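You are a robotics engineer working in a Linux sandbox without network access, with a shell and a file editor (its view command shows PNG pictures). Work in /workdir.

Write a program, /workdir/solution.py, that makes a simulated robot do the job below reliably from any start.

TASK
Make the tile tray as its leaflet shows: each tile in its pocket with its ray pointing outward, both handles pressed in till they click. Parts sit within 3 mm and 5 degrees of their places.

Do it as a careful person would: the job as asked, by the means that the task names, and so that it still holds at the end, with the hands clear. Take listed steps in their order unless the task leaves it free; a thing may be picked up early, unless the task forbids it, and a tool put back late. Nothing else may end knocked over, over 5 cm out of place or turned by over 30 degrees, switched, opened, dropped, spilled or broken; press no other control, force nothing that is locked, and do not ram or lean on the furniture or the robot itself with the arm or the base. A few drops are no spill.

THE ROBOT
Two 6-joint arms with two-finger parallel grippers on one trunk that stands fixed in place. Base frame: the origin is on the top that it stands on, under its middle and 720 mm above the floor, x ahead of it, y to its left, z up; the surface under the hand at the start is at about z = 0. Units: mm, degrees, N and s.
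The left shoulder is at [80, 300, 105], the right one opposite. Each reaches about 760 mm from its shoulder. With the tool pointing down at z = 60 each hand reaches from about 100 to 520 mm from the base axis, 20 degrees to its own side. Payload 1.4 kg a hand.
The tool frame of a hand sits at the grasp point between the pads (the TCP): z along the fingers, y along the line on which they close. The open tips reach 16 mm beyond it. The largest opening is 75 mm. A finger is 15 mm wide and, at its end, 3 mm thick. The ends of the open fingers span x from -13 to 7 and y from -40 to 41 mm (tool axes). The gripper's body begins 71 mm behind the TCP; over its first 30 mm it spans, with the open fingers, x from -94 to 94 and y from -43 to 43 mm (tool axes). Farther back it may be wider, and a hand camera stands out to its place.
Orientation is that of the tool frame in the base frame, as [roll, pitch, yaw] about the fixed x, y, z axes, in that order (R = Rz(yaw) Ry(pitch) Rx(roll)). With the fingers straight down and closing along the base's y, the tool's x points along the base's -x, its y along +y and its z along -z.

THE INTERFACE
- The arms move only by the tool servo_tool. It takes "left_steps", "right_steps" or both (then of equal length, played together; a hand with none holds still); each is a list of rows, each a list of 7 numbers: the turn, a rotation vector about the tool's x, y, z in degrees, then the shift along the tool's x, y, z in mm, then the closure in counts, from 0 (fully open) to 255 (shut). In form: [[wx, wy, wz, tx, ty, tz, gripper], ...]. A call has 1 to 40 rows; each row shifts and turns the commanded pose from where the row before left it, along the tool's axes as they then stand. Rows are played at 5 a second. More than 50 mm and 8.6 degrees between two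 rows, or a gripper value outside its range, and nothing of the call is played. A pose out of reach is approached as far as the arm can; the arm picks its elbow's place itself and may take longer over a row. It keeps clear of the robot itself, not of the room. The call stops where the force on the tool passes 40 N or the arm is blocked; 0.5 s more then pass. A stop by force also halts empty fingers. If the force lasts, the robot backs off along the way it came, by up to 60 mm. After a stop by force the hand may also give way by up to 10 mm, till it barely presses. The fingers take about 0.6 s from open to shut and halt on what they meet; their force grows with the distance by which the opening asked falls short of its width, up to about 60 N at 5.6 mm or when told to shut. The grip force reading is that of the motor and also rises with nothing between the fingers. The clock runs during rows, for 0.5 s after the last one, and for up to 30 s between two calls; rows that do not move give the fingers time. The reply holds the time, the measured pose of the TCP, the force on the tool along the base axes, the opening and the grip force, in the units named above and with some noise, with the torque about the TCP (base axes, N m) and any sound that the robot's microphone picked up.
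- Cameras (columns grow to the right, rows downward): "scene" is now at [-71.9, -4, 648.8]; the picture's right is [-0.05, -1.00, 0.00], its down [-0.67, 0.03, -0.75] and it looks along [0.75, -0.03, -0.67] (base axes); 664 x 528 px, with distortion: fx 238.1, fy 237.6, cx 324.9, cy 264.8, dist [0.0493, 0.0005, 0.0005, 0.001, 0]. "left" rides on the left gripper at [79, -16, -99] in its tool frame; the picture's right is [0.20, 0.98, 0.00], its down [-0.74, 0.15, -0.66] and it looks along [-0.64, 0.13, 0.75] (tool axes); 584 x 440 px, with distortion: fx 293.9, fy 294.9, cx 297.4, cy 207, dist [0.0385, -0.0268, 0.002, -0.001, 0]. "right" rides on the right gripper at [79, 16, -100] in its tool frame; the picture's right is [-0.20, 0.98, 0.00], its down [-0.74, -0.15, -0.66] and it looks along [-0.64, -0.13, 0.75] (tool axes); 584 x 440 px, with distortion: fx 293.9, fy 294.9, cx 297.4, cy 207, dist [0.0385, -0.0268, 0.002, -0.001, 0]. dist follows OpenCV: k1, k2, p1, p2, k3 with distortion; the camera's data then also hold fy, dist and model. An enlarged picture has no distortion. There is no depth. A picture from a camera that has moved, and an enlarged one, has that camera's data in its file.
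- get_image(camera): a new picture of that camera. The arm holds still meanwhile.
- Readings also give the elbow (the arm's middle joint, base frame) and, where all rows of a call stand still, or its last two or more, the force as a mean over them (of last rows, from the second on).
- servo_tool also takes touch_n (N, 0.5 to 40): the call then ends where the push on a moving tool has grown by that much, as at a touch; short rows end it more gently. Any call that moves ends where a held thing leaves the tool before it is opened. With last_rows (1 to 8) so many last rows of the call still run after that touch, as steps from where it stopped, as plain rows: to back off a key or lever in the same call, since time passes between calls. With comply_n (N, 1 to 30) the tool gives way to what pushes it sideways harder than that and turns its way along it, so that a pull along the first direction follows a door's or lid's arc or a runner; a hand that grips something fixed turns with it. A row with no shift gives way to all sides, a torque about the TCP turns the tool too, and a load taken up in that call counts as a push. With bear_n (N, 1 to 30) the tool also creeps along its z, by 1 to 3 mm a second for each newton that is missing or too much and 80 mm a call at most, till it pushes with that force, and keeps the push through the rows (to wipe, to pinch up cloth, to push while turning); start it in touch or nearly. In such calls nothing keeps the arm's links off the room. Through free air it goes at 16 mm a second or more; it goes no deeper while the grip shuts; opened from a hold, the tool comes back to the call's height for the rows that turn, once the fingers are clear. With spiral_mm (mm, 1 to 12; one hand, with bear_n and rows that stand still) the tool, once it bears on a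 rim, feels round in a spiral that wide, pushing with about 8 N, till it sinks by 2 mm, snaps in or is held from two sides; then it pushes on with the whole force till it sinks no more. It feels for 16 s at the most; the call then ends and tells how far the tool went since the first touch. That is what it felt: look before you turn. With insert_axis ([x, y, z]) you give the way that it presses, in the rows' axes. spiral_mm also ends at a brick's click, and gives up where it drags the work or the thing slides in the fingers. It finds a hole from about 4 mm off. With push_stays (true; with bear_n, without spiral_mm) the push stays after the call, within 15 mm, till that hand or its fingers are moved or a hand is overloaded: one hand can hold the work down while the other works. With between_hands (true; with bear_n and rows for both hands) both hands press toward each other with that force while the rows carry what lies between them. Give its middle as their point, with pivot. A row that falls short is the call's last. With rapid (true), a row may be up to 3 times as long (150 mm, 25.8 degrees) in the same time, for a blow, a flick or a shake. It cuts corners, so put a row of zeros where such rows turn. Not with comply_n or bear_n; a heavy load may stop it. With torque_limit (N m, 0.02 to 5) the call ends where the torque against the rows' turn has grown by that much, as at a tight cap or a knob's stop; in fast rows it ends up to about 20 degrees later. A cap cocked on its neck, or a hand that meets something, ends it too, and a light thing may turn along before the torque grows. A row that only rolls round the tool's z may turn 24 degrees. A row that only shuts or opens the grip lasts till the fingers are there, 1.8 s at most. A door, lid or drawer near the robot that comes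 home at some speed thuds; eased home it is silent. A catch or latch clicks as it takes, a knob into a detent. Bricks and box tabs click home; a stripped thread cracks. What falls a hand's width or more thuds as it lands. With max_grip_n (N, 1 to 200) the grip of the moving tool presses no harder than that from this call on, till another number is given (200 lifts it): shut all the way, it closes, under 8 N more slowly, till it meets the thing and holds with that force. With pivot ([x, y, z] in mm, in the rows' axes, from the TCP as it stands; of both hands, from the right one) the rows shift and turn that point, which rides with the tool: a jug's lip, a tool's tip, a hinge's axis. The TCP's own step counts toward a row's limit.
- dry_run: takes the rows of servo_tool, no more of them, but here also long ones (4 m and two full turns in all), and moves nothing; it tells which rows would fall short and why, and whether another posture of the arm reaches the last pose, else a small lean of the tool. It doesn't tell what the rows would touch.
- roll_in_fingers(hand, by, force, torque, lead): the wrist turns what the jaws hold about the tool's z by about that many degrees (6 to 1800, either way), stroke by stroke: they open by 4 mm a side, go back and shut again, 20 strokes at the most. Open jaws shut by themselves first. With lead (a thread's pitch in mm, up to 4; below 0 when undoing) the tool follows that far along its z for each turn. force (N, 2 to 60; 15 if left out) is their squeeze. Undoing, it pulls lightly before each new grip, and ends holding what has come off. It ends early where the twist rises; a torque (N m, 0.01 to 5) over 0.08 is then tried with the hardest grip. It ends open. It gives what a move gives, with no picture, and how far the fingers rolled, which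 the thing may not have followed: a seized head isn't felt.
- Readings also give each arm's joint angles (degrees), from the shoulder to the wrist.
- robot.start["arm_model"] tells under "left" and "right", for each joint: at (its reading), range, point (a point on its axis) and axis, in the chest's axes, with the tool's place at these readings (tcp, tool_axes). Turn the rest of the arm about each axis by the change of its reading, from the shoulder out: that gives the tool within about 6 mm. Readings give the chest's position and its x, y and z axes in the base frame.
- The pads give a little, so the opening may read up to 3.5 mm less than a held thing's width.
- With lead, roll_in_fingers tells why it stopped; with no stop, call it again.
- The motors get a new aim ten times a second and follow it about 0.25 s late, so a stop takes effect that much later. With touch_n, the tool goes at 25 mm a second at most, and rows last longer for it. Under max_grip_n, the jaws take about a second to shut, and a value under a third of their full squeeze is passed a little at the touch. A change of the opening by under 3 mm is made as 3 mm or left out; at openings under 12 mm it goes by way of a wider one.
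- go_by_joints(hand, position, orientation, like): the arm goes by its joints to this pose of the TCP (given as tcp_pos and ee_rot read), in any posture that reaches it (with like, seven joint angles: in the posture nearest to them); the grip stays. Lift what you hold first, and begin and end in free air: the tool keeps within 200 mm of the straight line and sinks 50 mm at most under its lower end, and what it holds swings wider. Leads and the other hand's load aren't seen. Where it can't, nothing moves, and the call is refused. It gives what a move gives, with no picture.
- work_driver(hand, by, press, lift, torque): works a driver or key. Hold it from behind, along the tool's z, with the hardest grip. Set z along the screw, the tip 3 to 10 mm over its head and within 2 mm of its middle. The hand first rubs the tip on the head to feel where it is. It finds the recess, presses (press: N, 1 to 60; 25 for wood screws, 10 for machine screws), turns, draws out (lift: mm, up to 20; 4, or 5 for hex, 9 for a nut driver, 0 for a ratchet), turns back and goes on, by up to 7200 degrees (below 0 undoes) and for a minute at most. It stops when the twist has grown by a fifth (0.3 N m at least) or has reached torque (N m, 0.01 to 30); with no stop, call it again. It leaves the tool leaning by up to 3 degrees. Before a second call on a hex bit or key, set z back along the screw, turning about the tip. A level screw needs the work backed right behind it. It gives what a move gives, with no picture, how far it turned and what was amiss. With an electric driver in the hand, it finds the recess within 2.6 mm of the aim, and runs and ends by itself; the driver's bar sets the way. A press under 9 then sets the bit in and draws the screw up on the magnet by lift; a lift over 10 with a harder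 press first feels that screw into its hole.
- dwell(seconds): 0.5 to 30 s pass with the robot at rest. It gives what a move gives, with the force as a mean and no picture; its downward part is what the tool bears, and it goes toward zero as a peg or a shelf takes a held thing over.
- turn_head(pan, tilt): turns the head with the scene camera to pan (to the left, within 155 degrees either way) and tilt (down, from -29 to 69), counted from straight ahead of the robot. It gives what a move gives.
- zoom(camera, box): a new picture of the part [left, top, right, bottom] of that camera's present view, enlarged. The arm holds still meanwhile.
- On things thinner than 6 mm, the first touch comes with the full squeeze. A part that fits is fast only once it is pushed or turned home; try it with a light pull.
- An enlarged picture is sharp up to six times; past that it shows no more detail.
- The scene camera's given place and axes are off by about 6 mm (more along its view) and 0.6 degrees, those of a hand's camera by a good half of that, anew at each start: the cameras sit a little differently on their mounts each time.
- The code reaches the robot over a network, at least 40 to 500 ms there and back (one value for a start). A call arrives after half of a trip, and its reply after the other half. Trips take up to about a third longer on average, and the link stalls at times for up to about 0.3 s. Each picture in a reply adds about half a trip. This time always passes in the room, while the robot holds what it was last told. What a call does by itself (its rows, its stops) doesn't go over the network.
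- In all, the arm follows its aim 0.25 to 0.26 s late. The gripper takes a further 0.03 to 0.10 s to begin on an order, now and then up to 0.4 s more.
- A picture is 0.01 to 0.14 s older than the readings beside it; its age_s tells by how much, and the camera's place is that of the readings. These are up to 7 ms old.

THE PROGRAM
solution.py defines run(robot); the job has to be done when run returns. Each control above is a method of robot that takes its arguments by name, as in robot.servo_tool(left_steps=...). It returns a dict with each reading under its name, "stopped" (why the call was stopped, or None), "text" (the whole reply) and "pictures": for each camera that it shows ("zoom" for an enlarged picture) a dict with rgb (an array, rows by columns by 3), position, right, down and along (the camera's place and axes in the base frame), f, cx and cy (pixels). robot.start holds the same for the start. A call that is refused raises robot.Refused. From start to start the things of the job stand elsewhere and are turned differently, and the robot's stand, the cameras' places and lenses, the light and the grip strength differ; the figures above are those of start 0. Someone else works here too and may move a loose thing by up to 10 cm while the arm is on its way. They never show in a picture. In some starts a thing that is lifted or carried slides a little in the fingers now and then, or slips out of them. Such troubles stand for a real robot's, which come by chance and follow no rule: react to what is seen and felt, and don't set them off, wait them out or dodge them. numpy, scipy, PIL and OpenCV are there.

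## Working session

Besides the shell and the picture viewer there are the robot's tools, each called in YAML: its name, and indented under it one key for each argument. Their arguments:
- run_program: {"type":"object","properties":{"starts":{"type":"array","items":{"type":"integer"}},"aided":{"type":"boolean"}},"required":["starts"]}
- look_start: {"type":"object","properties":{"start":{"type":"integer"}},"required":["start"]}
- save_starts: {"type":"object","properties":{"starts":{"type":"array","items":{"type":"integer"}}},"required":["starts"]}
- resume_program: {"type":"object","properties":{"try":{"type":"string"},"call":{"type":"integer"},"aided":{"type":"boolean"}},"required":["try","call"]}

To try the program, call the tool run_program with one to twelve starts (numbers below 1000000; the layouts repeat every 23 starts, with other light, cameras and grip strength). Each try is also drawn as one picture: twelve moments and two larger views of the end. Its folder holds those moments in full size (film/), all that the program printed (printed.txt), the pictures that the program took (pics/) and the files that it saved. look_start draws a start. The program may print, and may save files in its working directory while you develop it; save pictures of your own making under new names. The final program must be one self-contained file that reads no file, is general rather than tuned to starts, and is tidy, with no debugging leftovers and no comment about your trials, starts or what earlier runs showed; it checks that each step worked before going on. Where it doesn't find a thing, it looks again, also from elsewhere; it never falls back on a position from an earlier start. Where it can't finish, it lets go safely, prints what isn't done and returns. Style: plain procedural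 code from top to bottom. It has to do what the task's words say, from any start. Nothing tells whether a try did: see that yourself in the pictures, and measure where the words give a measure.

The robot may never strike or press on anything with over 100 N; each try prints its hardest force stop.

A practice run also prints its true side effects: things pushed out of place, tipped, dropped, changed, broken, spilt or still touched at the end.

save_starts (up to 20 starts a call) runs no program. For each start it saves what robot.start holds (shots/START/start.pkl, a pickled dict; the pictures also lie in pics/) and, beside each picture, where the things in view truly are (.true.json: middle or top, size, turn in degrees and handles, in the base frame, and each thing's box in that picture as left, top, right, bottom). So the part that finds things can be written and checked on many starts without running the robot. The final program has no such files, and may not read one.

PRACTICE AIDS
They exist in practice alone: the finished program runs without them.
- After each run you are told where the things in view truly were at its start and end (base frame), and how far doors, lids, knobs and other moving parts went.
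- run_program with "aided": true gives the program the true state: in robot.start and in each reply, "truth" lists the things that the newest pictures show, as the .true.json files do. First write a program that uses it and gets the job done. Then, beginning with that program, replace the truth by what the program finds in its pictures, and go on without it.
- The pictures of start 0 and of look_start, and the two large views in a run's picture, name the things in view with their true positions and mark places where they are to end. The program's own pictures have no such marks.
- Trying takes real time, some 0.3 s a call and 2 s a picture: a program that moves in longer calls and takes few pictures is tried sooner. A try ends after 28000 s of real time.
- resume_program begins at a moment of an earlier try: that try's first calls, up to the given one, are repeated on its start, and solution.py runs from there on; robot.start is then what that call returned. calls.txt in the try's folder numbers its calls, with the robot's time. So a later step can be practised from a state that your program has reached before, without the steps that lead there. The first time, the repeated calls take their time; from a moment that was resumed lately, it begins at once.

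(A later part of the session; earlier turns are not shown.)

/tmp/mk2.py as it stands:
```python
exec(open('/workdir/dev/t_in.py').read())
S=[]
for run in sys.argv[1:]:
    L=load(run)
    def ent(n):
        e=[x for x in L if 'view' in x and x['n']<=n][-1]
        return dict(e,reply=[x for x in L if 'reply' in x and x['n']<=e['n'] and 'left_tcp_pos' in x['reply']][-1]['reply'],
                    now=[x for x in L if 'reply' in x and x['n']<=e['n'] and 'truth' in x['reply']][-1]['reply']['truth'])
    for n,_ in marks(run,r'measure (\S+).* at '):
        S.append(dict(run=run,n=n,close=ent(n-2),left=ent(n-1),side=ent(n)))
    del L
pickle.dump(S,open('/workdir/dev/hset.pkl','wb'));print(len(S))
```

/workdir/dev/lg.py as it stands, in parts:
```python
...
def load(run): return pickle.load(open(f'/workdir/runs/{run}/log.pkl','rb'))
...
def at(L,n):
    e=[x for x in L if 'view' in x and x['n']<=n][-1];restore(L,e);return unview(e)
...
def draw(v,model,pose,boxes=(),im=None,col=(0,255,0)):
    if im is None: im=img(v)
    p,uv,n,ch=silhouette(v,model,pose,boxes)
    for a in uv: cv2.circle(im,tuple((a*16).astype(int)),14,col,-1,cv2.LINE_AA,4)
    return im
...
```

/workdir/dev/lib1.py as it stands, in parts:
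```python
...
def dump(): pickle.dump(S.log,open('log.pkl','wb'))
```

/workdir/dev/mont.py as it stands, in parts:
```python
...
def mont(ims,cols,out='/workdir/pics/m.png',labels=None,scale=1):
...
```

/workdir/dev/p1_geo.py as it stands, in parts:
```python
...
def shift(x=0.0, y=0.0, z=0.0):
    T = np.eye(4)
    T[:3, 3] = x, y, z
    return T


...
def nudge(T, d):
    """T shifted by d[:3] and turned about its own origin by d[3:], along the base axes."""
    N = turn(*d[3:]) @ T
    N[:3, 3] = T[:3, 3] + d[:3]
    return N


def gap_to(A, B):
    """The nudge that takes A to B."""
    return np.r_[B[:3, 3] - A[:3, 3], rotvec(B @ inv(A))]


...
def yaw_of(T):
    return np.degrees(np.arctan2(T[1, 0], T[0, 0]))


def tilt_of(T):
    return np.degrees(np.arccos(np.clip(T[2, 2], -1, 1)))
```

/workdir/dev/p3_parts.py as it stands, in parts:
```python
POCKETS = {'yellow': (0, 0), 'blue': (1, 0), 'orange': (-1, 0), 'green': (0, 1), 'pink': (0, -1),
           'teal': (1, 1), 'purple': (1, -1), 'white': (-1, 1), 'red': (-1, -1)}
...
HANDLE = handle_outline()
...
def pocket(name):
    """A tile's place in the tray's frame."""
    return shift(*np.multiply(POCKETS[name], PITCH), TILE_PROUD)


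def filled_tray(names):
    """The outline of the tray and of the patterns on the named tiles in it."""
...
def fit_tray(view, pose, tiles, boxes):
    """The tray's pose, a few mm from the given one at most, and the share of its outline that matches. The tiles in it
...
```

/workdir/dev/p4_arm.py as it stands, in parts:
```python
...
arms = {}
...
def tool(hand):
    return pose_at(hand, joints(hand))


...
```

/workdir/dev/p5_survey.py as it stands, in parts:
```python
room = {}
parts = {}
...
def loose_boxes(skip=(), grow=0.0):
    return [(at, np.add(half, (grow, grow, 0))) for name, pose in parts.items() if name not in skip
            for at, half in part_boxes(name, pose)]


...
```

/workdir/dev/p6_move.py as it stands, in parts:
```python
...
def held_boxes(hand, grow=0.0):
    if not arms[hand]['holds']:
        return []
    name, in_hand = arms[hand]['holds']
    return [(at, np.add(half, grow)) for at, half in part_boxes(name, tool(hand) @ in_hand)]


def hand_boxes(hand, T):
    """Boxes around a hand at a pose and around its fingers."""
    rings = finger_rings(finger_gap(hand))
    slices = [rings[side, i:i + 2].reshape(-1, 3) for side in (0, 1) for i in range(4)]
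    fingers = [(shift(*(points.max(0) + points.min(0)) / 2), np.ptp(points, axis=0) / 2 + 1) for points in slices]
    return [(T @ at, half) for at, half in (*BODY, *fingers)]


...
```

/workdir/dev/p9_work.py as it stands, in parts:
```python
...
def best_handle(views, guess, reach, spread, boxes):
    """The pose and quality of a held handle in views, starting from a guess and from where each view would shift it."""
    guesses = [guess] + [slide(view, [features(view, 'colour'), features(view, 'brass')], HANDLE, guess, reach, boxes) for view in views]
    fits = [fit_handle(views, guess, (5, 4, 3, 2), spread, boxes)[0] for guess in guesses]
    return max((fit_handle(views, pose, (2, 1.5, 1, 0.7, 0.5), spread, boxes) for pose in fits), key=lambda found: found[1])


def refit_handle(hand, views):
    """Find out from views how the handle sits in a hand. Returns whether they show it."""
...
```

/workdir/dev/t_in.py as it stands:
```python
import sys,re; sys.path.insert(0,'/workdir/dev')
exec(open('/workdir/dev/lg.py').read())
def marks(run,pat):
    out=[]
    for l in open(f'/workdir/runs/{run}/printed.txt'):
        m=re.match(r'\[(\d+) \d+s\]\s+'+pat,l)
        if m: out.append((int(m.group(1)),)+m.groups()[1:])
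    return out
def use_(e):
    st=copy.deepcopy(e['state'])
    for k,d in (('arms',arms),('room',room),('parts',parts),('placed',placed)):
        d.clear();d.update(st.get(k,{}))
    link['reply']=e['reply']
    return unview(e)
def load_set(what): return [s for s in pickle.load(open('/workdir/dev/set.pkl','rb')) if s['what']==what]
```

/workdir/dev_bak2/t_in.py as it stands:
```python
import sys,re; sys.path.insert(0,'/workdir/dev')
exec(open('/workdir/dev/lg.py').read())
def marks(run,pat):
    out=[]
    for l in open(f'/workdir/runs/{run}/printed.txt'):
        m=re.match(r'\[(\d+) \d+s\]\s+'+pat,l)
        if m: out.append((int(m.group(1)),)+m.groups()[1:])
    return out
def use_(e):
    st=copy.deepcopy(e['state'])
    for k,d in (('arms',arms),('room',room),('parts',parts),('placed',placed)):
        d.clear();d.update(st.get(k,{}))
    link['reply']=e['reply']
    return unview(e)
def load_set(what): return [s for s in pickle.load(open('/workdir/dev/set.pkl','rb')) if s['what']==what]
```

View /workdir/runs/021_start23/film.png

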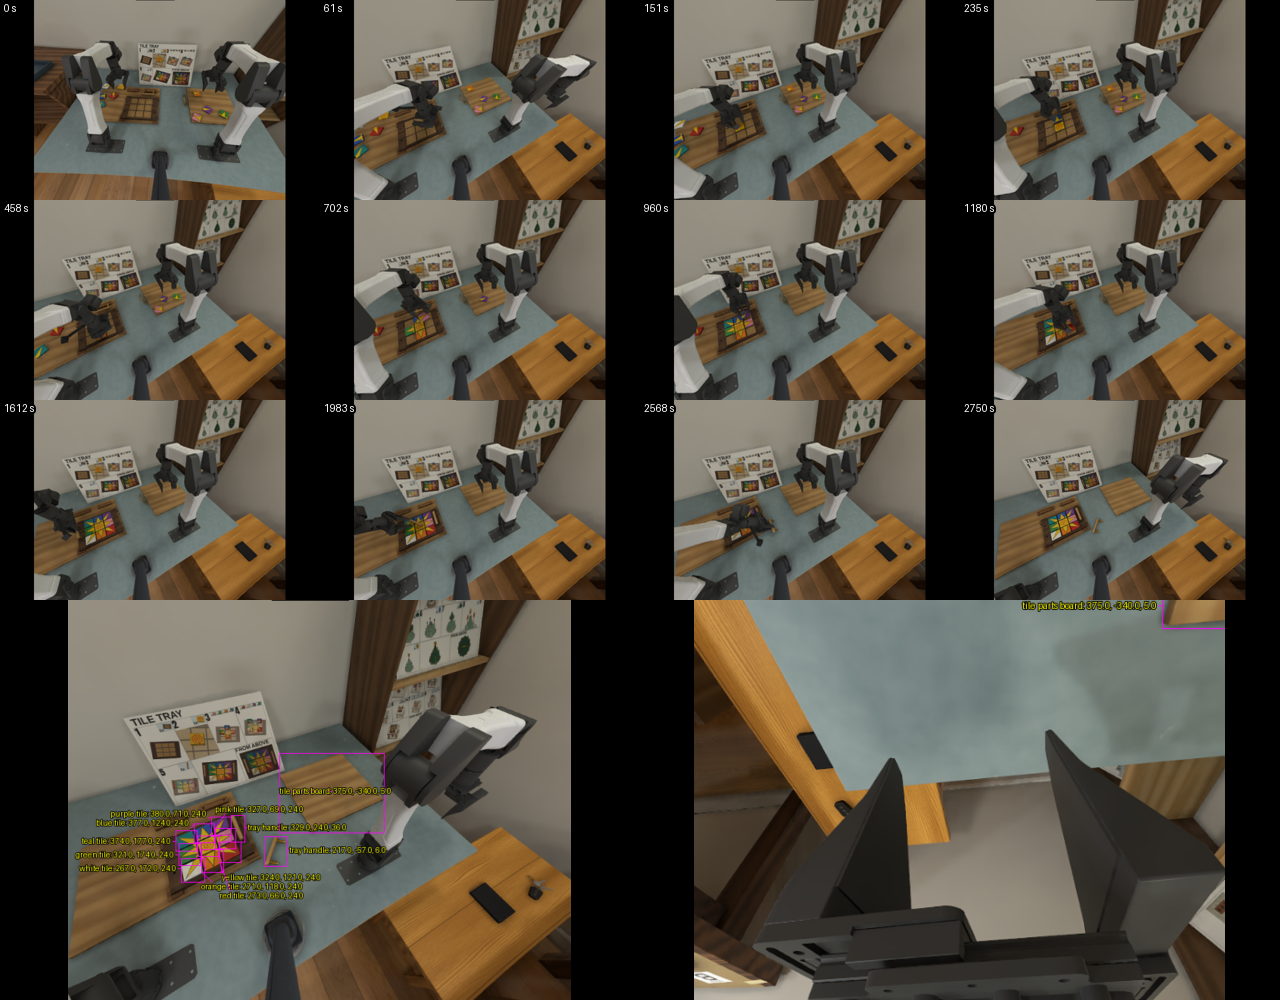

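```bash
cd /workdir
grep -v "^ *$" runs/021_start23/printed.txt | sed -n '/^\[963 /,$p' | grep -v best_handle | cut -c1-210 | grep -v "measure None" | head -120
```

```text
[963 1832s] EXPERIMENT drop second handle
[963 1832s] UNLOAD left second handle 30.0
[967 1839s]   examine left second handle None
[967 1839s] SEARCH second handle [314.  189.1  66.3]
[982 1883s] ON TRAY True
[982 1883s] SEARCH done True
[985 1886s]   examine left second handle [  0.4  -0.4  -5.1 -12.8 -44.9]
[985 1886s] plan second handle [332.9 163.3  40.5] yaw 35 tilt 45 ('left', 'set aside', 21.4, 20, array([ 13.3, -13.5,  -0. ]), 45)
[988 1895s]   examine left second handle [ -2.5  -3.8  -5.2 -11.7 -55.1]
[988 1895s] TAKE FAILED second handle 74.9
[991 1899s]   examine left second handle [  3.1  -5.3 -13.7 -10.4 -58. ]
[991 1899s] plan second handle [333.3 159.9  34. ] yaw -142 tilt 32 ('right', 'set aside', 44.1, 20, array([-4.1,  0. , 13.4]), 39)
[996 1913s]   examine right second handle None
[996 1913s] TAKE FAILED second handle 74.9
[1000 1921s]   examine left second handle [  4.6  -6.1 -14.2 -10.9 -60.6]
[1000 1921s] plan second handle [334.8 159.9  33.9] yaw 37 tilt 29 ('right', 'set aside', 42.1, 20, array([-6.7,  0. , 13.4]), 42)
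[1004 1932s]   examine right second handle [ -1.9  -2.2  -6.4 -11.4 -43.7]
[1004 1932s] TAKE FAILED second handle 74.9
[1008 1940s]   examine left second handle [  4.5  -1.9 -16.  -11.6 -48.1]
[1008 1940s] plan second handle [336.2 161.9  30.2] yaw 36 tilt 42 None
[1011 1947s]   examine left second handle [  1.1  -1.1  -3.9 -11.8 -45. ]
[1011 1947s] plan second handle [333.4 162.4  41.7] yaw 36 tilt 45 ('left', 'set aside', 17.1, 20, array([  4.3, -13. ,   0. ]), 46)
[1014 1954s]   examine left second handle [ -1.6   2.5  -1.3  11.7 -40.7]
[1018 1962s]   grip False 0.0 [-2.7 -5.6  1.1  1.3 -0.9 -0.1]
[1018 1962s]   let go; lag [ 3.4 -1.   4.8 -0.5 -1.5  0.3]
[1021 1968s] TAKE FAILED second handle 20.1
[1024 1973s]   examine left second handle [ -3.1   3.4   7.3  -4.3 -37.5]
[1024 1973s] plan second handle [336.1 161.   51.4] yaw -139 tilt 52 ('left', 'set aside', 8.2, 40, array([-16.3, -13. ,   0. ]), 38)
[1027 1980s]   examine left second handle [ -5.9   0.5   4.9  -6.9 -43.7]
[1031 1987s]   grip False 0.0 [ 0.6 -0.7 -0.2  0.4 -0.   0.2]
[1031 1987s]   let go; lag [ 0.2  0.6 -0.7  0.2  0.4  0.1]
[1034 1992s] TAKE FAILED second handle 39.9
[1037 1995s]   examine left second handle [ -2.1  -7.4  -9.   -3.4 -42.1]
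[1037 1995s] plan second handle [335.3 149.9  36. ] yaw -138 tilt 48 ('left', 'set aside', 31.0, 20, array([-21.3, -12.4,   0. ]), 43)
[1040 2001s]   examine left second handle [ -2.3  -3.4  -5.3  -4.4 -56. ]
[1040 2001s] TAKE FAILED second handle 74.9
[1043 2006s]   examine left second handle [  0.9  -5.1  -8.5  -5.9 -51.1]
[1043 2006s] plan second handle [338.7 154.4  38.2] yaw -141 tilt 39 ('right', 'set aside', 31.8, 20, array([-6.7,  0. , 13.4]), 48)
[1047 2015s]   examine right second handle [ -2.2  -1.3  -4.7  -6.3 -32. ]
[1047 2015s] TAKE FAILED second handle 74.9
[1051 2023s]   examine left second handle [  1.1  -3.3  -6.6  -8.7 -44.1]
[1051 2023s] plan second handle [340.1 155.5  38.8] yaw 36 tilt 46 ('left', 'set aside', 28.7, 20, array([ -4.3, -13. ,   0. ]), 47)
[1054 2030s]   examine left second handle [ -0.7  -9.3 -11.6  -7.9 -61.6]
[1054 2030s] TAKE FAILED second handle 74.9
[1057 2034s]   examine left second handle [  6.5  -9.5 -15.7  -6.  -74.2]
[1057 2034s] plan second handle [340.8 154.2  33.7] yaw -141 tilt 16 ('left', 'fit', 34.9, 20, array([-12.1,   0. ,  11.9]), 26)
[1060 2040s]   examine left second handle [  7.2 -11.6 -12.4  -5.5 -86.6]
[1063 2047s]   grip True 11.9 [-0.1  0.5  0.7  0.2  0.  -0.4]
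[1102 2090s]   line_up False
[1102 2090s] UNLOAD left second handle 11.9
[1107 2104s]   let go; lag [ 3.3 -5.2 10.5 -2.  -0.4 -0.1]
[1114 2117s]   examine right second handle [-1.7 -0.6 -3.3  0.3  3.7]
[1114 2117s] plan second handle [224.2 -67.6   8.2] yaw 179 tilt 94 ('right', 'hand over', 1.6, 40, array([ 19.3, -13. ,   0. ]), 13)
[1117 2127s]   examine right second handle [ 1.8  0.6 -0.3 -0.   1. ]
[1120 2133s]   grip True 12.2 [-0.4 -2.8 -0.5  0.2 -0.  -0.1]
[1127 2149s]   offer [ 5.7 -9.1  0.8  0.3 -1.1  0.3]
[1131 2158s]   grip True 11.2 [ 0.1  0.7  0.5 -0.1  0.  -0.3]
[1133 2162s]   hand_over True
[1139 2174s]   measure [-1.1  1.  -0.9  0.2  0.2  0.2] slid [ 1.8  0.1 -7.6  0.8  0.9 -0.7] at [ 2.5 95.2 46.2 -1.   0.1  0.4] true [([311.0, 48.0, 36.0], -90.0, 0), ([312.0, 242.0, 71.0], 90.0, 1)] [311.0, 146
[1147 2188s]   measure [-2.8 -0.3 -1.   0.3  0.2 -0.1] slid [ 1.3  0.6  0.5 -0.2  1.  -1.7] at [ -0.2 100.1  22.2   0.    1.    2.1] true [([311.0, 48.0, 36.0], -90.0, 0), ([311.0, 246.0, 47.0], 90.0, 0)] [311.
[1151 2193s]   measure [-2.6 -0.5 -1.1  0.3  0.2 -0.1] slid [-0.4  0.2  0.4  0.1 -0.1  0.2] at [-0.1 98.2 22.7  0.1 -0.1  0. ] true [([311.0, 48.0, 36.0], -90.0, 0), ([311.0, 244.0, 48.0], 89.0, 1)] [311.0, 146
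[1151 2193s]   line_up True
[1156 2199s]   measure [-2.5 -0.3 -0.1  0.2  0.2 -0. ] slid [ 0.1  0.4 -0.4 -0.4  0.  -0.1] at [-0.  98.5 28.2  0.7  0.2 -0. ] true [([311.0, 48.0, 36.0], -90.0, 0), ([311.0, 244.0, 53.0], 89.0, 1)] [311.0, 146
[1163 2210s]   measure [-2.4 -0.4 -0.9  0.3  0.2 -0.1] slid [ 0.1 -0.3 -0.1 -0.2 -0.1  0.2] at [-0.5 98.  24.   0.3  0.1 -0.1] true [([311.0, 48.0, 36.0], -90.0, 0), ([310.0, 243.0, 49.0], 89.0, 1)] [311.0, 146
[1163 2210s]   line_up True
[1168 2217s]   measure [-1.6  0.7 -0.2  0.2  0.2  0.2] slid [-0.7 -0.2 -0.2 -0.1 -0.2  0.3] at [ 0.8 97.6 27.   0.3 -0.  -0.5] true [([311.0, 48.0, 36.0], -90.0, 0), ([312.0, 243.0, 52.0], 88.0, 1)] [311.0, 146
[1173 2223s]   measure [-2.5 -0.7 -0.9  0.3  0.2 -0.1] slid [ 0.4 -0.4  0.1  0.3  0.  -0.2] at [-0.1 99.4 22.9 -0.3  0.3  0.5] true [([311.0, 48.0, 36.0], -90.0, 0), ([311.0, 245.0, 47.0], 89.0, 1)] [311.0, 146
[1180 2235s]   measure [-2.6 -0.6 -0.9  0.3  0.1 -0.1] slid [ 0.2  0.3  0.1  0.2  0.2 -0.5] at [-0.3 98.3 22.6 -0.4 -0.1  0.5] true [([311.0, 48.0, 36.0], -90.0, 0), ([311.0, 244.0, 47.0], 89.0, 1)] [311.0, 146
[1180 2235s]   line_up True
[1185 2241s]   measure [-2.4 -0.4 -0.2  0.3  0.1 -0.1] slid [-0.1  0.3  0.1  0.   0.1 -0.2] at [ 0.4 98.3 25.9  0.2  0.3  0. ] true [([311.0, 48.0, 36.0], -90.0, 0), ([312.0, 243.0, 51.0], 88.0, 1)] [311.0, 146
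[1194 2258s]   measure [-2.3 -0.4 -1.1  0.3  0.1 -0.1] slid [-0.1 -0.   0.4  0.  -0.2  0.5] at [ 0.4 98.3 23.7 -0.  -0.3 -0.4] true [([311.0, 48.0, 36.0], -90.0, 0), ([311.0, 244.0, 49.0], 88.0, 1)] [311.0, 146
[1194 2258s]   line_up True
[1199 2264s]   measure [-2.3 -0.1 -0.5  0.3  0.2 -0. ] slid [-0.3 -0.3 -0.6 -0.2 -0.2  0.3] at [ 0.5 98.2 26.5  0.5  0.1 -0.3] true [([311.0, 48.0, 36.0], -90.0, 0), ([312.0, 244.0, 51.0], 89.0, 1)] [311.0, 146
[1206 2275s]   measure [-2.4 -0.6 -1.1  0.3  0.2 -0.1] slid [ 0.4  0.3  0.6  0.1  0.3 -0.6] at [-0.4 98.9 23.1 -0.1  0.2  0.8] true [([311.0, 48.0, 36.0], -90.0, 0), ([311.0, 244.0, 48.0], 89.0, 1)] [311.0, 146
[1217 2296s]   measure [-2.3 -0.4 -0.7  0.3  0.1 -0.1] slid [ 0.2  0.1 -0.4  0.   0.2 -0.3] at [-0.2 98.5 22.6  0.1  0.2  0.4] true [([311.0, 48.0, 36.0], -90.0, 0), ([311.0, 244.0, 48.0], 89.0, 1)] [311.0, 146
[1217 2296s]   line_up True
[1222 2302s]   measure [-2.4 -0.2 -0.5  0.3  0.2 -0. ] slid [-0.2 -0.5 -0.   0.1 -0.5  0.9] at [ 1.  97.  27.2 -0.  -0.3 -1.3] true [([311.0, 48.0, 36.0], -90.0, 0), ([312.0, 243.0, 52.0], 88.0, 1)] [311.0, 146
[1226 2307s]   measure [-2.4 -0.4 -1.   0.3  0.2 -0.1] slid [ 0.1  0.4  0.1  0.2  0.1 -0.1] at [ 0.  99.  23.2 -0.3  0.2  0.3] true [([311.0, 48.0, 36.0], -90.0, 0), ([311.0, 245.0, 48.0], 89.0, 1)] [311.0, 146
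[1235 2324s]   measure [-2.4 -0.7 -1.1  0.3  0.1 -0.1] slid [-0.1 -0.2  0.5 -0.6  0.3 -0.4] at [ 0.1 98.7 23.3  0.5  0.4  0.7] true [([311.0, 48.0, 36.0], -90.0, 0), ([311.0, 244.0, 48.0], 89.0, 1)] [311.0, 146
[1246 2345s]   measure [-2.4 -0.7 -0.8  0.3  0.1 -0.1] slid [ 0.4  0.2 -0.5  0.2 -0.1 -0.2] at [ 0.7 98.2 23.4 -0.3 -0.2  0.3] true [([311.0, 48.0, 36.0], -90.0, 0), ([312.0, 243.0, 48.0], 89.0, 1)] [311.0, 146
[1246 2345s]   line_up True
[1251 2351s]   measure [-2.2 -0.3 -0.6  0.3  0.2 -0. ] slid [-0.6 -0.1 -0.  -0.1 -0.  -0. ] at [ 0.1 97.  26.3  0.2  0.1 -0.4] true [([311.0, 48.0, 36.0], -90.0, 0), ([311.0, 242.0, 51.0], 88.0, 1)] [311.0, 146
[1258 2362s]   measure [-2.3 -0.7 -0.8  0.3  0.1 -0.1] slid [-0.  -0.1 -0.1  0.1 -0.2  0.3] at [ 0.1 98.3 23.7 -0.2 -0.2 -0.1] true [([311.0, 48.0, 36.0], -90.0, 0), ([311.0, 244.0, 49.0], 89.0, 1)] [311.0, 146
[1258 2362s]   line_up True
[1260 2368s] UNLOAD left second handle 11.2
[1265 2383s]   let go; lag [12.1 -1.2  9.5 -1.2 -2.8  2.7]
[1272 2398s]   examine right second handle [ 10.7 -25.9   3.3  -0.3   0.2]
[1272 2398s] plan second handle [241.8 -75.9   7.7] yaw 37 tilt 90 ('right', 'hand over', 0.0, 40, array([ 16.5, -12.5,   0. ]), 2)
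[1275 2403s]   examine right second handle [  9.6 -25.8   3.9  -1.1   0.8]
[1278 2409s]   grip True 11.9 [-0.8  0.9  0.   0.2 -0.3 -0.3]
[1279 2411s] LIFT FAILED 3.0
[1279 2411s] UNLOAD right second handle 3.0
[1282 2413s]   examine right second handle [  9.8 -24.2  -2.    0.4  -1.3]
[1282 2413s] plan second handle [248.7 -71.2   7.3] yaw -138 tilt 89 ('right', 'hand over', 0.0, 40, array([ 16.5, -12.5,   0. ]), 2)
[1285 2418s]   examine right second handle [  8.4 -24.8   3.1   0.2  -0.3]
[1289 2427s]   grip True 11.9 [-0.  -0.4 -0.8 -0.1  0.2 -0.1]
[1296 2439s]   offer [ 5.1 -7.6  1.5  0.1 -1.2 -0.2]
[1301 2450s]   grip True 11.2 [ 0.9  1.9 -0.  -0.3  0.  -0.4]
[1303 2454s]   hand_over True
[1308 2466s]   low tray share 0.13
[1308 2466s]   low tray share 0.12
[1309 2466s]   low tray share 0.23
[1312 2470s]   low tray share 0.12
[1312 2470s]   low tray share 0.17
[1313 2470s]   low tray share 0.24
[1316 2474s]   low tray share 0.12
[1316 2474s]   low tray share 0.13
[1317 2474s]   low tray share 0.24
[1320 2478s]   low tray share 0.12
[1321 2478s]   low tray share 0.34
[1321 2478s]   low tray share 0.5
[1324 2482s]   low tray share 0.13
[1325 2482s]   low tray share 0.35
[1325 2482s]   low tray share 0.46
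[1328 2486s]   low tray share 0.11
[1329 2486s]   low tray share 0.28
[1329 2486s]   low tray share 0.53
[1329 2486s]   measure [ 11.3 -24.2  -0.7   0.3   0.2   2.8] slid [ 3.5 -0.8 -7.2 -0.3  1.8 -1.4] at [ -2.2 120.5  61.2   1.1   1.1  -2. ] true [([328.0, 25.0, 36.0], -87.0, 0), ([318.0, 244.0, 83.0], 90.0, 0)]
[1333 2494s]   low tray share 0.11
[1334 2494s]   low tray share 0.13
```

```bash
cd /workdir; cat > /tmp/c.py <<'E'
exec(open('/workdir/dev/t_in.py').read())
L=load(sys.argv[1]);a,b=int(sys.argv[2]),int(sys.argv[3])
for x in L:
    if 'reply' in x and a<=x['n']<=b:
        r=x['reply'];k=x['kw'];h='left' if 'left_steps' in k or k.get('camera')=='left' else 'right'
        if x['call'] in('zoom','get_image'):
            print(x['n'],'   see',[(t['name'][:10],t['centre'],t['yaw'],t['tilt']) for t in r.get('truth',[]) if any(w in t['name'] for w in sys.argv[4:])]);continue
        print(x['n'],h,len(k.get(h+'_steps',[])),r.get('time'),r.get(h+'_tcp_pos'),r.get(h+'_ee_rot'),r.get(h+'_wrist_force'),r.get(h+'_finger_gap'),r.get('stopped'),[l for l in r['text'].splitlines() if 'heard' in l])
E
python3 /tmp/c.py 021_start23 1148 1168 handle frame | cut -c1-220;  python3 /tmp/c.py 021_start23 1255 1270 handle frame | cut -c1-220
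```

```text
1148 left 7 2192.9 [295.5, 238.2, 64.7] [179.9, 4.9, 177.5] [-0.5, 0.0, 0.3] 11.2 None []
1149    see [('tray handl', [311.0, 48.0, 36.0], -90.0, 0), ('tray handl', [311.0, 244.0, 48.0], 89.0, 1), ('tray frame', [311.0, 146.0, 17.0], -90.0, 0)]
1150    see [('tray handl', [311.0, 48.0, 36.0], -90.0, 0), ('tray handl', [311.0, 244.0, 48.0], 89.0, 1), ('tray frame', [311.0, 146.0, 17.0], -90.0, 0)]
1151    see [('tray handl', [311.0, 48.0, 36.0], -90.0, 0), ('tray handl', [311.0, 244.0, 48.0], 89.0, 1), ('tray frame', [311.0, 146.0, 17.0], -90.0, 0)]
1152 left 4 2197.0 [295.2, 238.0, 60.8] [179.8, 5.0, 177.4] [1.3, 1.1, 6.2] 11.2 None []
1153 left 5 2199.0 [295.4, 238.2, 70.8] [179.7, 4.6, 177.4] [-0.1, 0.8, -1.3] 11.2 None []
1154    see [('tray handl', [311.0, 48.0, 36.0], -90.0, 0), ('tray handl', [311.0, 244.0, 53.0], 89.0, 1), ('tray frame', [311.0, 146.0, 17.0], -90.0, 0)]
1155    see [('tray handl', [311.0, 48.0, 36.0], -90.0, 0), ('tray handl', [311.0, 244.0, 53.0], 89.0, 1), ('tray frame', [311.0, 146.0, 17.0], -90.0, 0)]
1156    see [('tray handl', [311.0, 48.0, 36.0], -90.0, 0), ('tray handl', [311.0, 244.0, 53.0], 89.0, 1), ('tray frame', [311.0, 146.0, 17.0], -90.0, 0)]
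1157 left 6 2203.5 [295.7, 239.2, 64.9] [-179.7, 4.7, 177.4] [-1.2, 0.0, 1.0] 11.2 None []
1158 left 7 2205.9 [294.4, 236.8, 64.7] [-179.4, 5.1, 177.3] [0.1, -0.1, -0.2] 11.2 None []
1159 left 7 2208.2 [296.5, 236.9, 67.1] [-179.7, 4.9, 177.2] [-0.4, 0.6, 0.5] 11.2 None []
1160 left 7 2210.5 [295.4, 238.0, 65.8] [-179.7, 4.7, 177.5] [-2.1, -0.3, -0.9] 11.2 None []
1161    see [('tray handl', [311.0, 48.0, 36.0], -90.0, 0), ('tray handl', [311.0, 243.0, 49.0], 89.0, 1), ('tray frame', [311.0, 146.0, 17.0], -90.0, 0)]
1162    see [('tray handl', [311.0, 48.0, 36.0], -90.0, 0), ('tray handl', [310.0, 243.0, 49.0], 89.0, 1), ('tray frame', [311.0, 146.0, 17.0], -90.0, 0)]
1163    see [('tray handl', [311.0, 48.0, 36.0], -90.0, 0), ('tray handl', [310.0, 243.0, 49.0], 89.0, 1), ('tray frame', [311.0, 146.0, 17.0], -90.0, 0)]
1164 left 4 2214.6 [295.9, 239.0, 61.0] [-179.5, 4.9, 177.5] [-0.9, -0.5, 9.4] 11.2 None []
1165 left 5 2216.6 [296.1, 239.2, 69.2] [-179.6, 4.6, 177.6] [-0.2, -0.1, -0.8] 11.2 None []
1166    see [('tray handl', [311.0, 48.0, 36.0], -90.0, 0), ('tray handl', [312.0, 243.0, 51.0], 88.0, 1), ('tray frame', [311.0, 146.0, 17.0], -90.0, 0)]
1167    see [('tray handl', [311.0, 48.0, 36.0], -90.0, 0), ('tray handl', [312.0, 243.0, 52.0], 88.0, 1), ('tray frame', [311.0, 146.0, 17.0], -90.0, 0)]
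1168    see [('tray handl', [311.0, 48.0, 36.0], -90.0, 0), ('tray handl', [312.0, 243.0, 52.0], 88.0, 1), ('tray frame', [311.0, 146.0, 17.0], -90.0, 0)]
1255 left 7 2362.3 [295.7, 238.4, 65.7] [-179.5, 4.9, 177.4] [-0.2, 0.4, 0.1] 11.2 None []
1256    see [('tray handl', [311.0, 48.0, 36.0], -90.0, 0), ('tray handl', [311.0, 244.0, 49.0], 89.0, 1), ('tray frame', [311.0, 146.0, 17.0], -90.0, 0)]
1257    see [('tray handl', [311.0, 48.0, 36.0], -90.0, 0), ('tray handl', [311.0, 244.0, 49.0], 89.0, 1), ('tray frame', [311.0, 146.0, 17.0], -90.0, 0)]
1258    see [('tray handl', [311.0, 48.0, 36.0], -90.0, 0), ('tray handl', [311.0, 244.0, 49.0], 89.0, 1), ('tray frame', [311.0, 146.0, 17.0], -90.0, 0)]
1259 left 4 2366.5 [295.7, 238.4, 61.2] [-179.5, 4.8, 177.4] [0.8, 0.5, 8.5] 11.2 None []
1260 left 5 2368.4 [295.2, 236.8, 68.0] [-179.7, 4.5, 177.3] [0.8, 0.9, -1.2] 11.2 None []
1261 right 17 2372.8 [303.5, -316.6, 131.2] [-177.0, -3.2, 176.1] [1.2, -0.1, 0.3] 74.2 None []
1262 left 23 2378.6 [179.0, -26.6, 67.3] [-127.5, 3.2, -160.4] [0.1, -0.7, 1.2] 11.2 None []
1263    see [('tray handl', [311.0, 48.0, 36.0], -90.0, 0), ('tray handl', [208.0, -18.0, 40.0], 107.0, 48), ('tray frame', [311.0, 146.0, 17.0], -90.0, 0)]
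1264 left 4 2381.0 [192.5, -43.3, 47.6] [-128.1, 4.6, -158.1] [-13.2, 14.7, 15.1] 11.2 None []
1265 left 5 2383.0 [206.0, -66.5, 47.7] [-124.8, 5.5, -157.0] [-14.8, 19.0, 20.8] 11.2 None []
1266 left 1 2384.3 [209.6, -75.9, 57.5] [-122.3, 6.1, -156.9] [-8.8, 12.7, 15.8] 27.7 None []
1267 left 9 2387.0 [207.7, -73.5, 65.0] [-121.4, 5.9, -157.9] [-0.6, -1.7, -0.4] 28.1 None []
1268 left 4 2388.8 [202.1, -58.3, 88.0] [-120.1, 5.6, -158.9] [0.6, -0.7, -0.3] 28.1 None []
1269 left 19 2393.6 [301.8, 324.3, 125.3] [-179.4, 3.5, -175.5] [-2.3, 0.5, -0.9] 28.1 None []
1270 right 15 2397.5 [243.1, -56.5, 96.7] [-177.9, -4.2, -103.8] [-0.6, -1.7, -0.4] 74.2 None []
```

```bash
cd /workdir; cat > /tmp/h5.py <<'E'
exec(open('/workdir/dev/t_in.py').read())
L=load(sys.argv[1]);n=int(sys.argv[2])
def up(v,k=2): return dict(v,rgb=cv2.resize(v['rgb'],None,fx=k,fy=k,interpolation=cv2.INTER_CUBIC)*1.5,f=v['f']*k,c=v['c']*k+(k-1)/2,hidden=cv2.resize(v['hidden'],None,fx=k,fy=k))
out=[]
for k,o in ((n,'left'),(n-1,'right')):
    v=at(L,k);boxes=loose_boxes(grow=2.5)+held_boxes('left',2.5)+hand_boxes(o,tool(o))
    t,s=fit_tray(v,room['tray'],placed&set(POCKETS),boxes);out.append((v,t,boxes));print(s,gap_to(room['tray'],t))
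(side,st,sb),(lv,tray,lb)=out
print('room',room['tray'][:3,3],yaw_of(room['tray']))
close=at(L,n-2)
refit_handle('left',[close,dict(side,pose=tray@inv(st)@side['pose'])])
H=tool('left')@arms['left']['holds'][1]
M=filled_tray(POCKETS);ims=[]
for v,t in ((close,tray),(lv,tray),(side,st)):
    w=up(v);im=draw(w,M,t);ims.append(draw(w,HANDLE,t@inv(tray)@H,im=im,col=(255,0,255)))
mont(ims,2,scale=0.8)
E
python3 /tmp/h5.py 021_start23 1151
```

```text
0.9787985865724381 [-1.9  -3.62  1.54  0.07 -0.01  0.12]
0.8615819209039548 [-2.57 -0.52 -1.09  0.25  0.16 -0.07]
room [312. 142.  24.] -0.29516767903717106
```

View /workdir/pics/m.png

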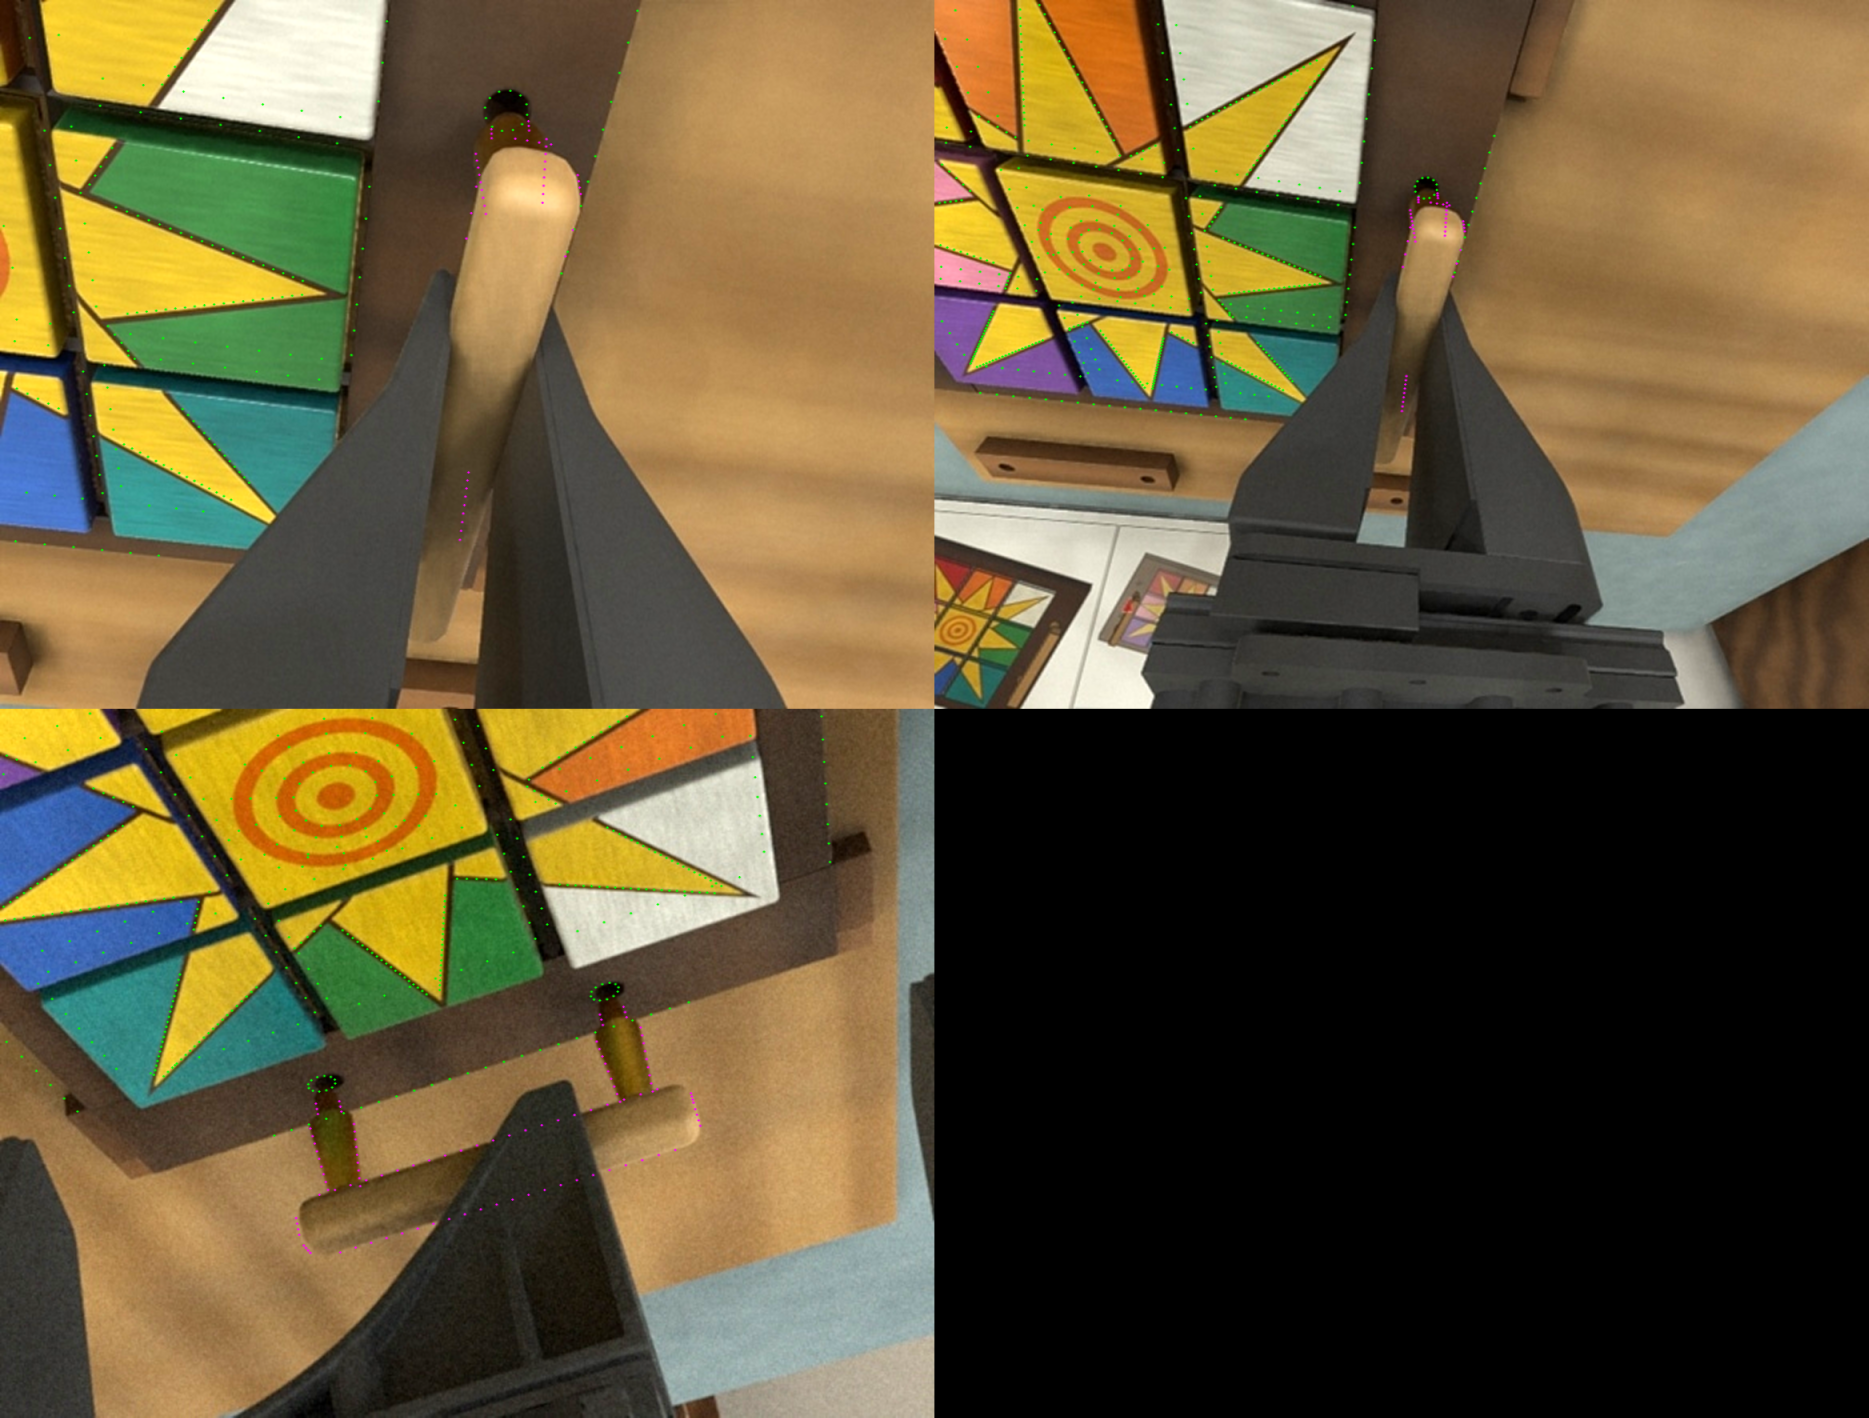

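```bash
cd /workdir; python3 /tmp/mk2.py 019_start4 019_start5 019_start7 019_start9 019_start11 018_start0 018_start1 018_start2 018_start3 021_start29 021_start31 021_start33 021_start23
cat > /tmp/h6.py <<'E'
exec(open('/workdir/dev/t_in.py').read())
S=pickle.load(open('/workdir/dev/hset.pkl','rb'))
part=int(sys.argv[1]);out={}
for i,s in list(enumerate(S))[part::2]:
    if s['side']['view']['hand']!='right' or s['run']=='021_start23' and (1060<s['n']<1110 or s['n']>1300): continue
    r=[]
    for w,o in (('side','left'),('left','right')):
        v=use_(s[w])
        for name in placed&set(POCKETS): parts[name]=room['tray']@pocket(name)
        boxes=loose_boxes(grow=2.5)+held_boxes('left',2.5)+hand_boxes(o,tool(o))
        r.append(fit_tray(v,room['tray'],placed&set(POCKETS),boxes))
    out[i]=r
pickle.dump(out,open(f'/tmp/ht{part}.pkl','wb'))
E
export OMP_NUM_THREADS=1; python3 /tmp/h6.py 0 & python3 /tmp/h6.py 1; wait
cat > /tmp/h7.py <<'E'
exec(open('/workdir/dev/t_in.py').read())
S=pickle.load(open('/workdir/dev/hset.pkl','rb'));TR={**pickle.load(open('/tmp/ht0.pkl','rb')),**pickle.load(open('/tmp/ht1.pkl','rb'))}
def squared(in_hand):
    axis = in_hand[:3, abs(in_hand[1, :3]).argmax()]
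    return nudge(in_hand, np.r_[0, -in_hand[1, 3], 0, np.degrees(np.cross(axis * np.sign(axis[1]), (0, 1, 0)))])
V={'cur':(False,(5,.8,5,1,6,1)),'sq':(True,(5,.8,5,1,6,1)),'sq.3':(True,(5,.4,5,.3,6,.3)),'sq.1':(True,(5,.3,5,.1,6,.1)),'sq0':(True,(5,.02,5,.02,6,.02)),'sqy':(True,(5,.8,5,.02,6,.02))}
for k in sys.argv[1].split(','):
    sq,spread=V[k];R=[];runs=[]
    for i in sorted(TR):
        s=S[i];(st,_),(tray,_)=TR[i];side=use_(s['side']);close=use_(s['close'])
        g=arms['left']['holds'][1];g=squared(g) if sq else g
        views=[dict(v,pose=inv(tool('left'))@v['pose']) for v in (close,dict(side,pose=tray@inv(st)@side['pose']))]
        seen,q=best_handle(views,g,12,spread,hand_boxes('left',np.eye(4)))
        est=inv(tray)@tool('left')@seen@shift(z=-15)
        now=s['side']['now'];T=[t for t in now if t['name']=='tray frame'][0]
        c=est[:3,3]+np.r_[T['centre'][:2],24]
        h=min([t for t in now if t['name']=='tray handle'],key=lambda t:norm(c-t['centre']))
        R.append([q,*(c-h['centre']),(yaw_of(est)-h['yaw']+T['yaw']+90)%180-90,tilt_of(est)-h['tilt']]);runs.append(s['run'])
    A=np.array(R);runs=np.array(runs)
    print(k,len(A),'q',np.percentile(A[:,0],[0,5,50]),'mean',A[:,1:].mean(0),'sd',A[:,1:].std(0),'p90',np.percentile(abs(A[:,1:]),90,0))
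    print('   per run y  ',np.array([A[runs==r,2].mean() for r in sorted(set(runs))]))
    print('   per run yaw',np.array([A[runs==r,4].mean() for r in sorted(set(runs))]))
E
python3 /tmp/h7.py cur,sq,sq.3 > /tmp/a.txt & python3 /tmp/h7.py sq.1,sq0,sqy > /tmp/b.txt; wait; cat /tmp/a.txt /tmp/b.txt
```

```text
239
cur 221 q [1.48 1.61 1.74] mean [ 0.06  0.24 -0.46  0.24 -0.4 ] sd [0.57 0.89 0.69 0.7  1.03] p90 [0.94 1.46 1.5  1.33 1.15]
   per run y   [-0.   -0.43 -0.31 -0.31  0.65  0.06  0.3  -0.43 -0.38  0.55  1.43  0.39 -0.4 ]
   per run yaw [-0.34 -0.02 -0.21  0.02  0.82 -0.15 -0.23  0.15 -0.05  0.94  0.67 -0.1  -0.21]
sq 221 q [1.48 1.62 1.72] mean [ 0.06  0.29 -0.35  0.06  0.06] sd [0.58 0.9  0.62 0.53 0.5 ] p90 [0.95 1.56 1.22 0.88 0.77]
   per run y   [ 0.14 -0.34 -0.17 -0.18  0.69  0.09  0.34 -0.41 -0.38  0.36  1.61  0.48 -0.36]
   per run yaw [-0.47 -0.04 -0.17 -0.1   0.52 -0.21 -0.39  0.01 -0.08  0.5   0.33 -0.14 -0.23]
sq.3 221 q [1.47 1.55 1.69] mean [ 0.03  0.22 -0.27 -0.16  0.14] sd [0.63 0.89 0.6  0.42 0.5 ] p90 [1.01 1.49 1.14 0.78 0.81]
   per run y   [ 0.19 -0.41 -0.14 -0.11  0.32  0.17  0.37 -0.46 -0.3  -0.16  1.54  0.52 -0.28]
   per run yaw [-0.65  0.17 -0.06 -0.1  -0.15 -0.12 -0.49 -0.06 -0.06 -0.57  0.11 -0.21 -0.1 ]
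sq.1 221 q [1.43 1.5  1.68] mean [ 0.02  0.2  -0.27 -0.22  0.16] sd [0.65 0.93 0.68 0.45 0.49] p90 [1.04 1.6  1.13 0.86 0.81]
   per run y   [ 0.25 -0.82 -0.18 -0.06  0.15  0.25  0.44 -0.34 -0.2  -0.2   1.51  0.43 -0.3 ]
   per run yaw [-0.6   0.41  0.09 -0.08 -0.36 -0.   -0.49 -0.14 -0.03 -0.86 -0.07 -0.34  0.03]
sq0 221 q [1.39 1.5  1.68] mean [-0.01  0.08 -0.21 -0.22  0.17] sd [0.64 0.96 0.7  0.46 0.5 ] p90 [1.02 1.62 1.16 0.85 0.82]
   per run y   [ 0.35 -0.8  -0.7  -0.24  0.15  0.16  0.46 -0.55 -0.46 -0.13  1.35  0.35 -0.52]
   per run yaw [-0.59  0.43  0.13 -0.08 -0.36  0.03 -0.49 -0.14 -0.01 -0.88 -0.09 -0.36  0.06]
sqy 221 q [1.46 1.52 1.67] mean [ 0.02  0.25 -0.28 -0.22  0.17] sd [0.64 0.87 0.64 0.46 0.48] p90 [1.03 1.36 1.08 0.85 0.79]
   per run y   [ 0.25  0.11  0.11 -0.05  0.24  0.32  0.34 -0.32 -0.25 -0.33  1.52  0.45 -0.15]
   per run yaw [-0.59  0.43  0.13 -0.08 -0.36  0.03 -0.49 -0.14 -0.01 -0.88 -0.09 -0.36  0.06]
```

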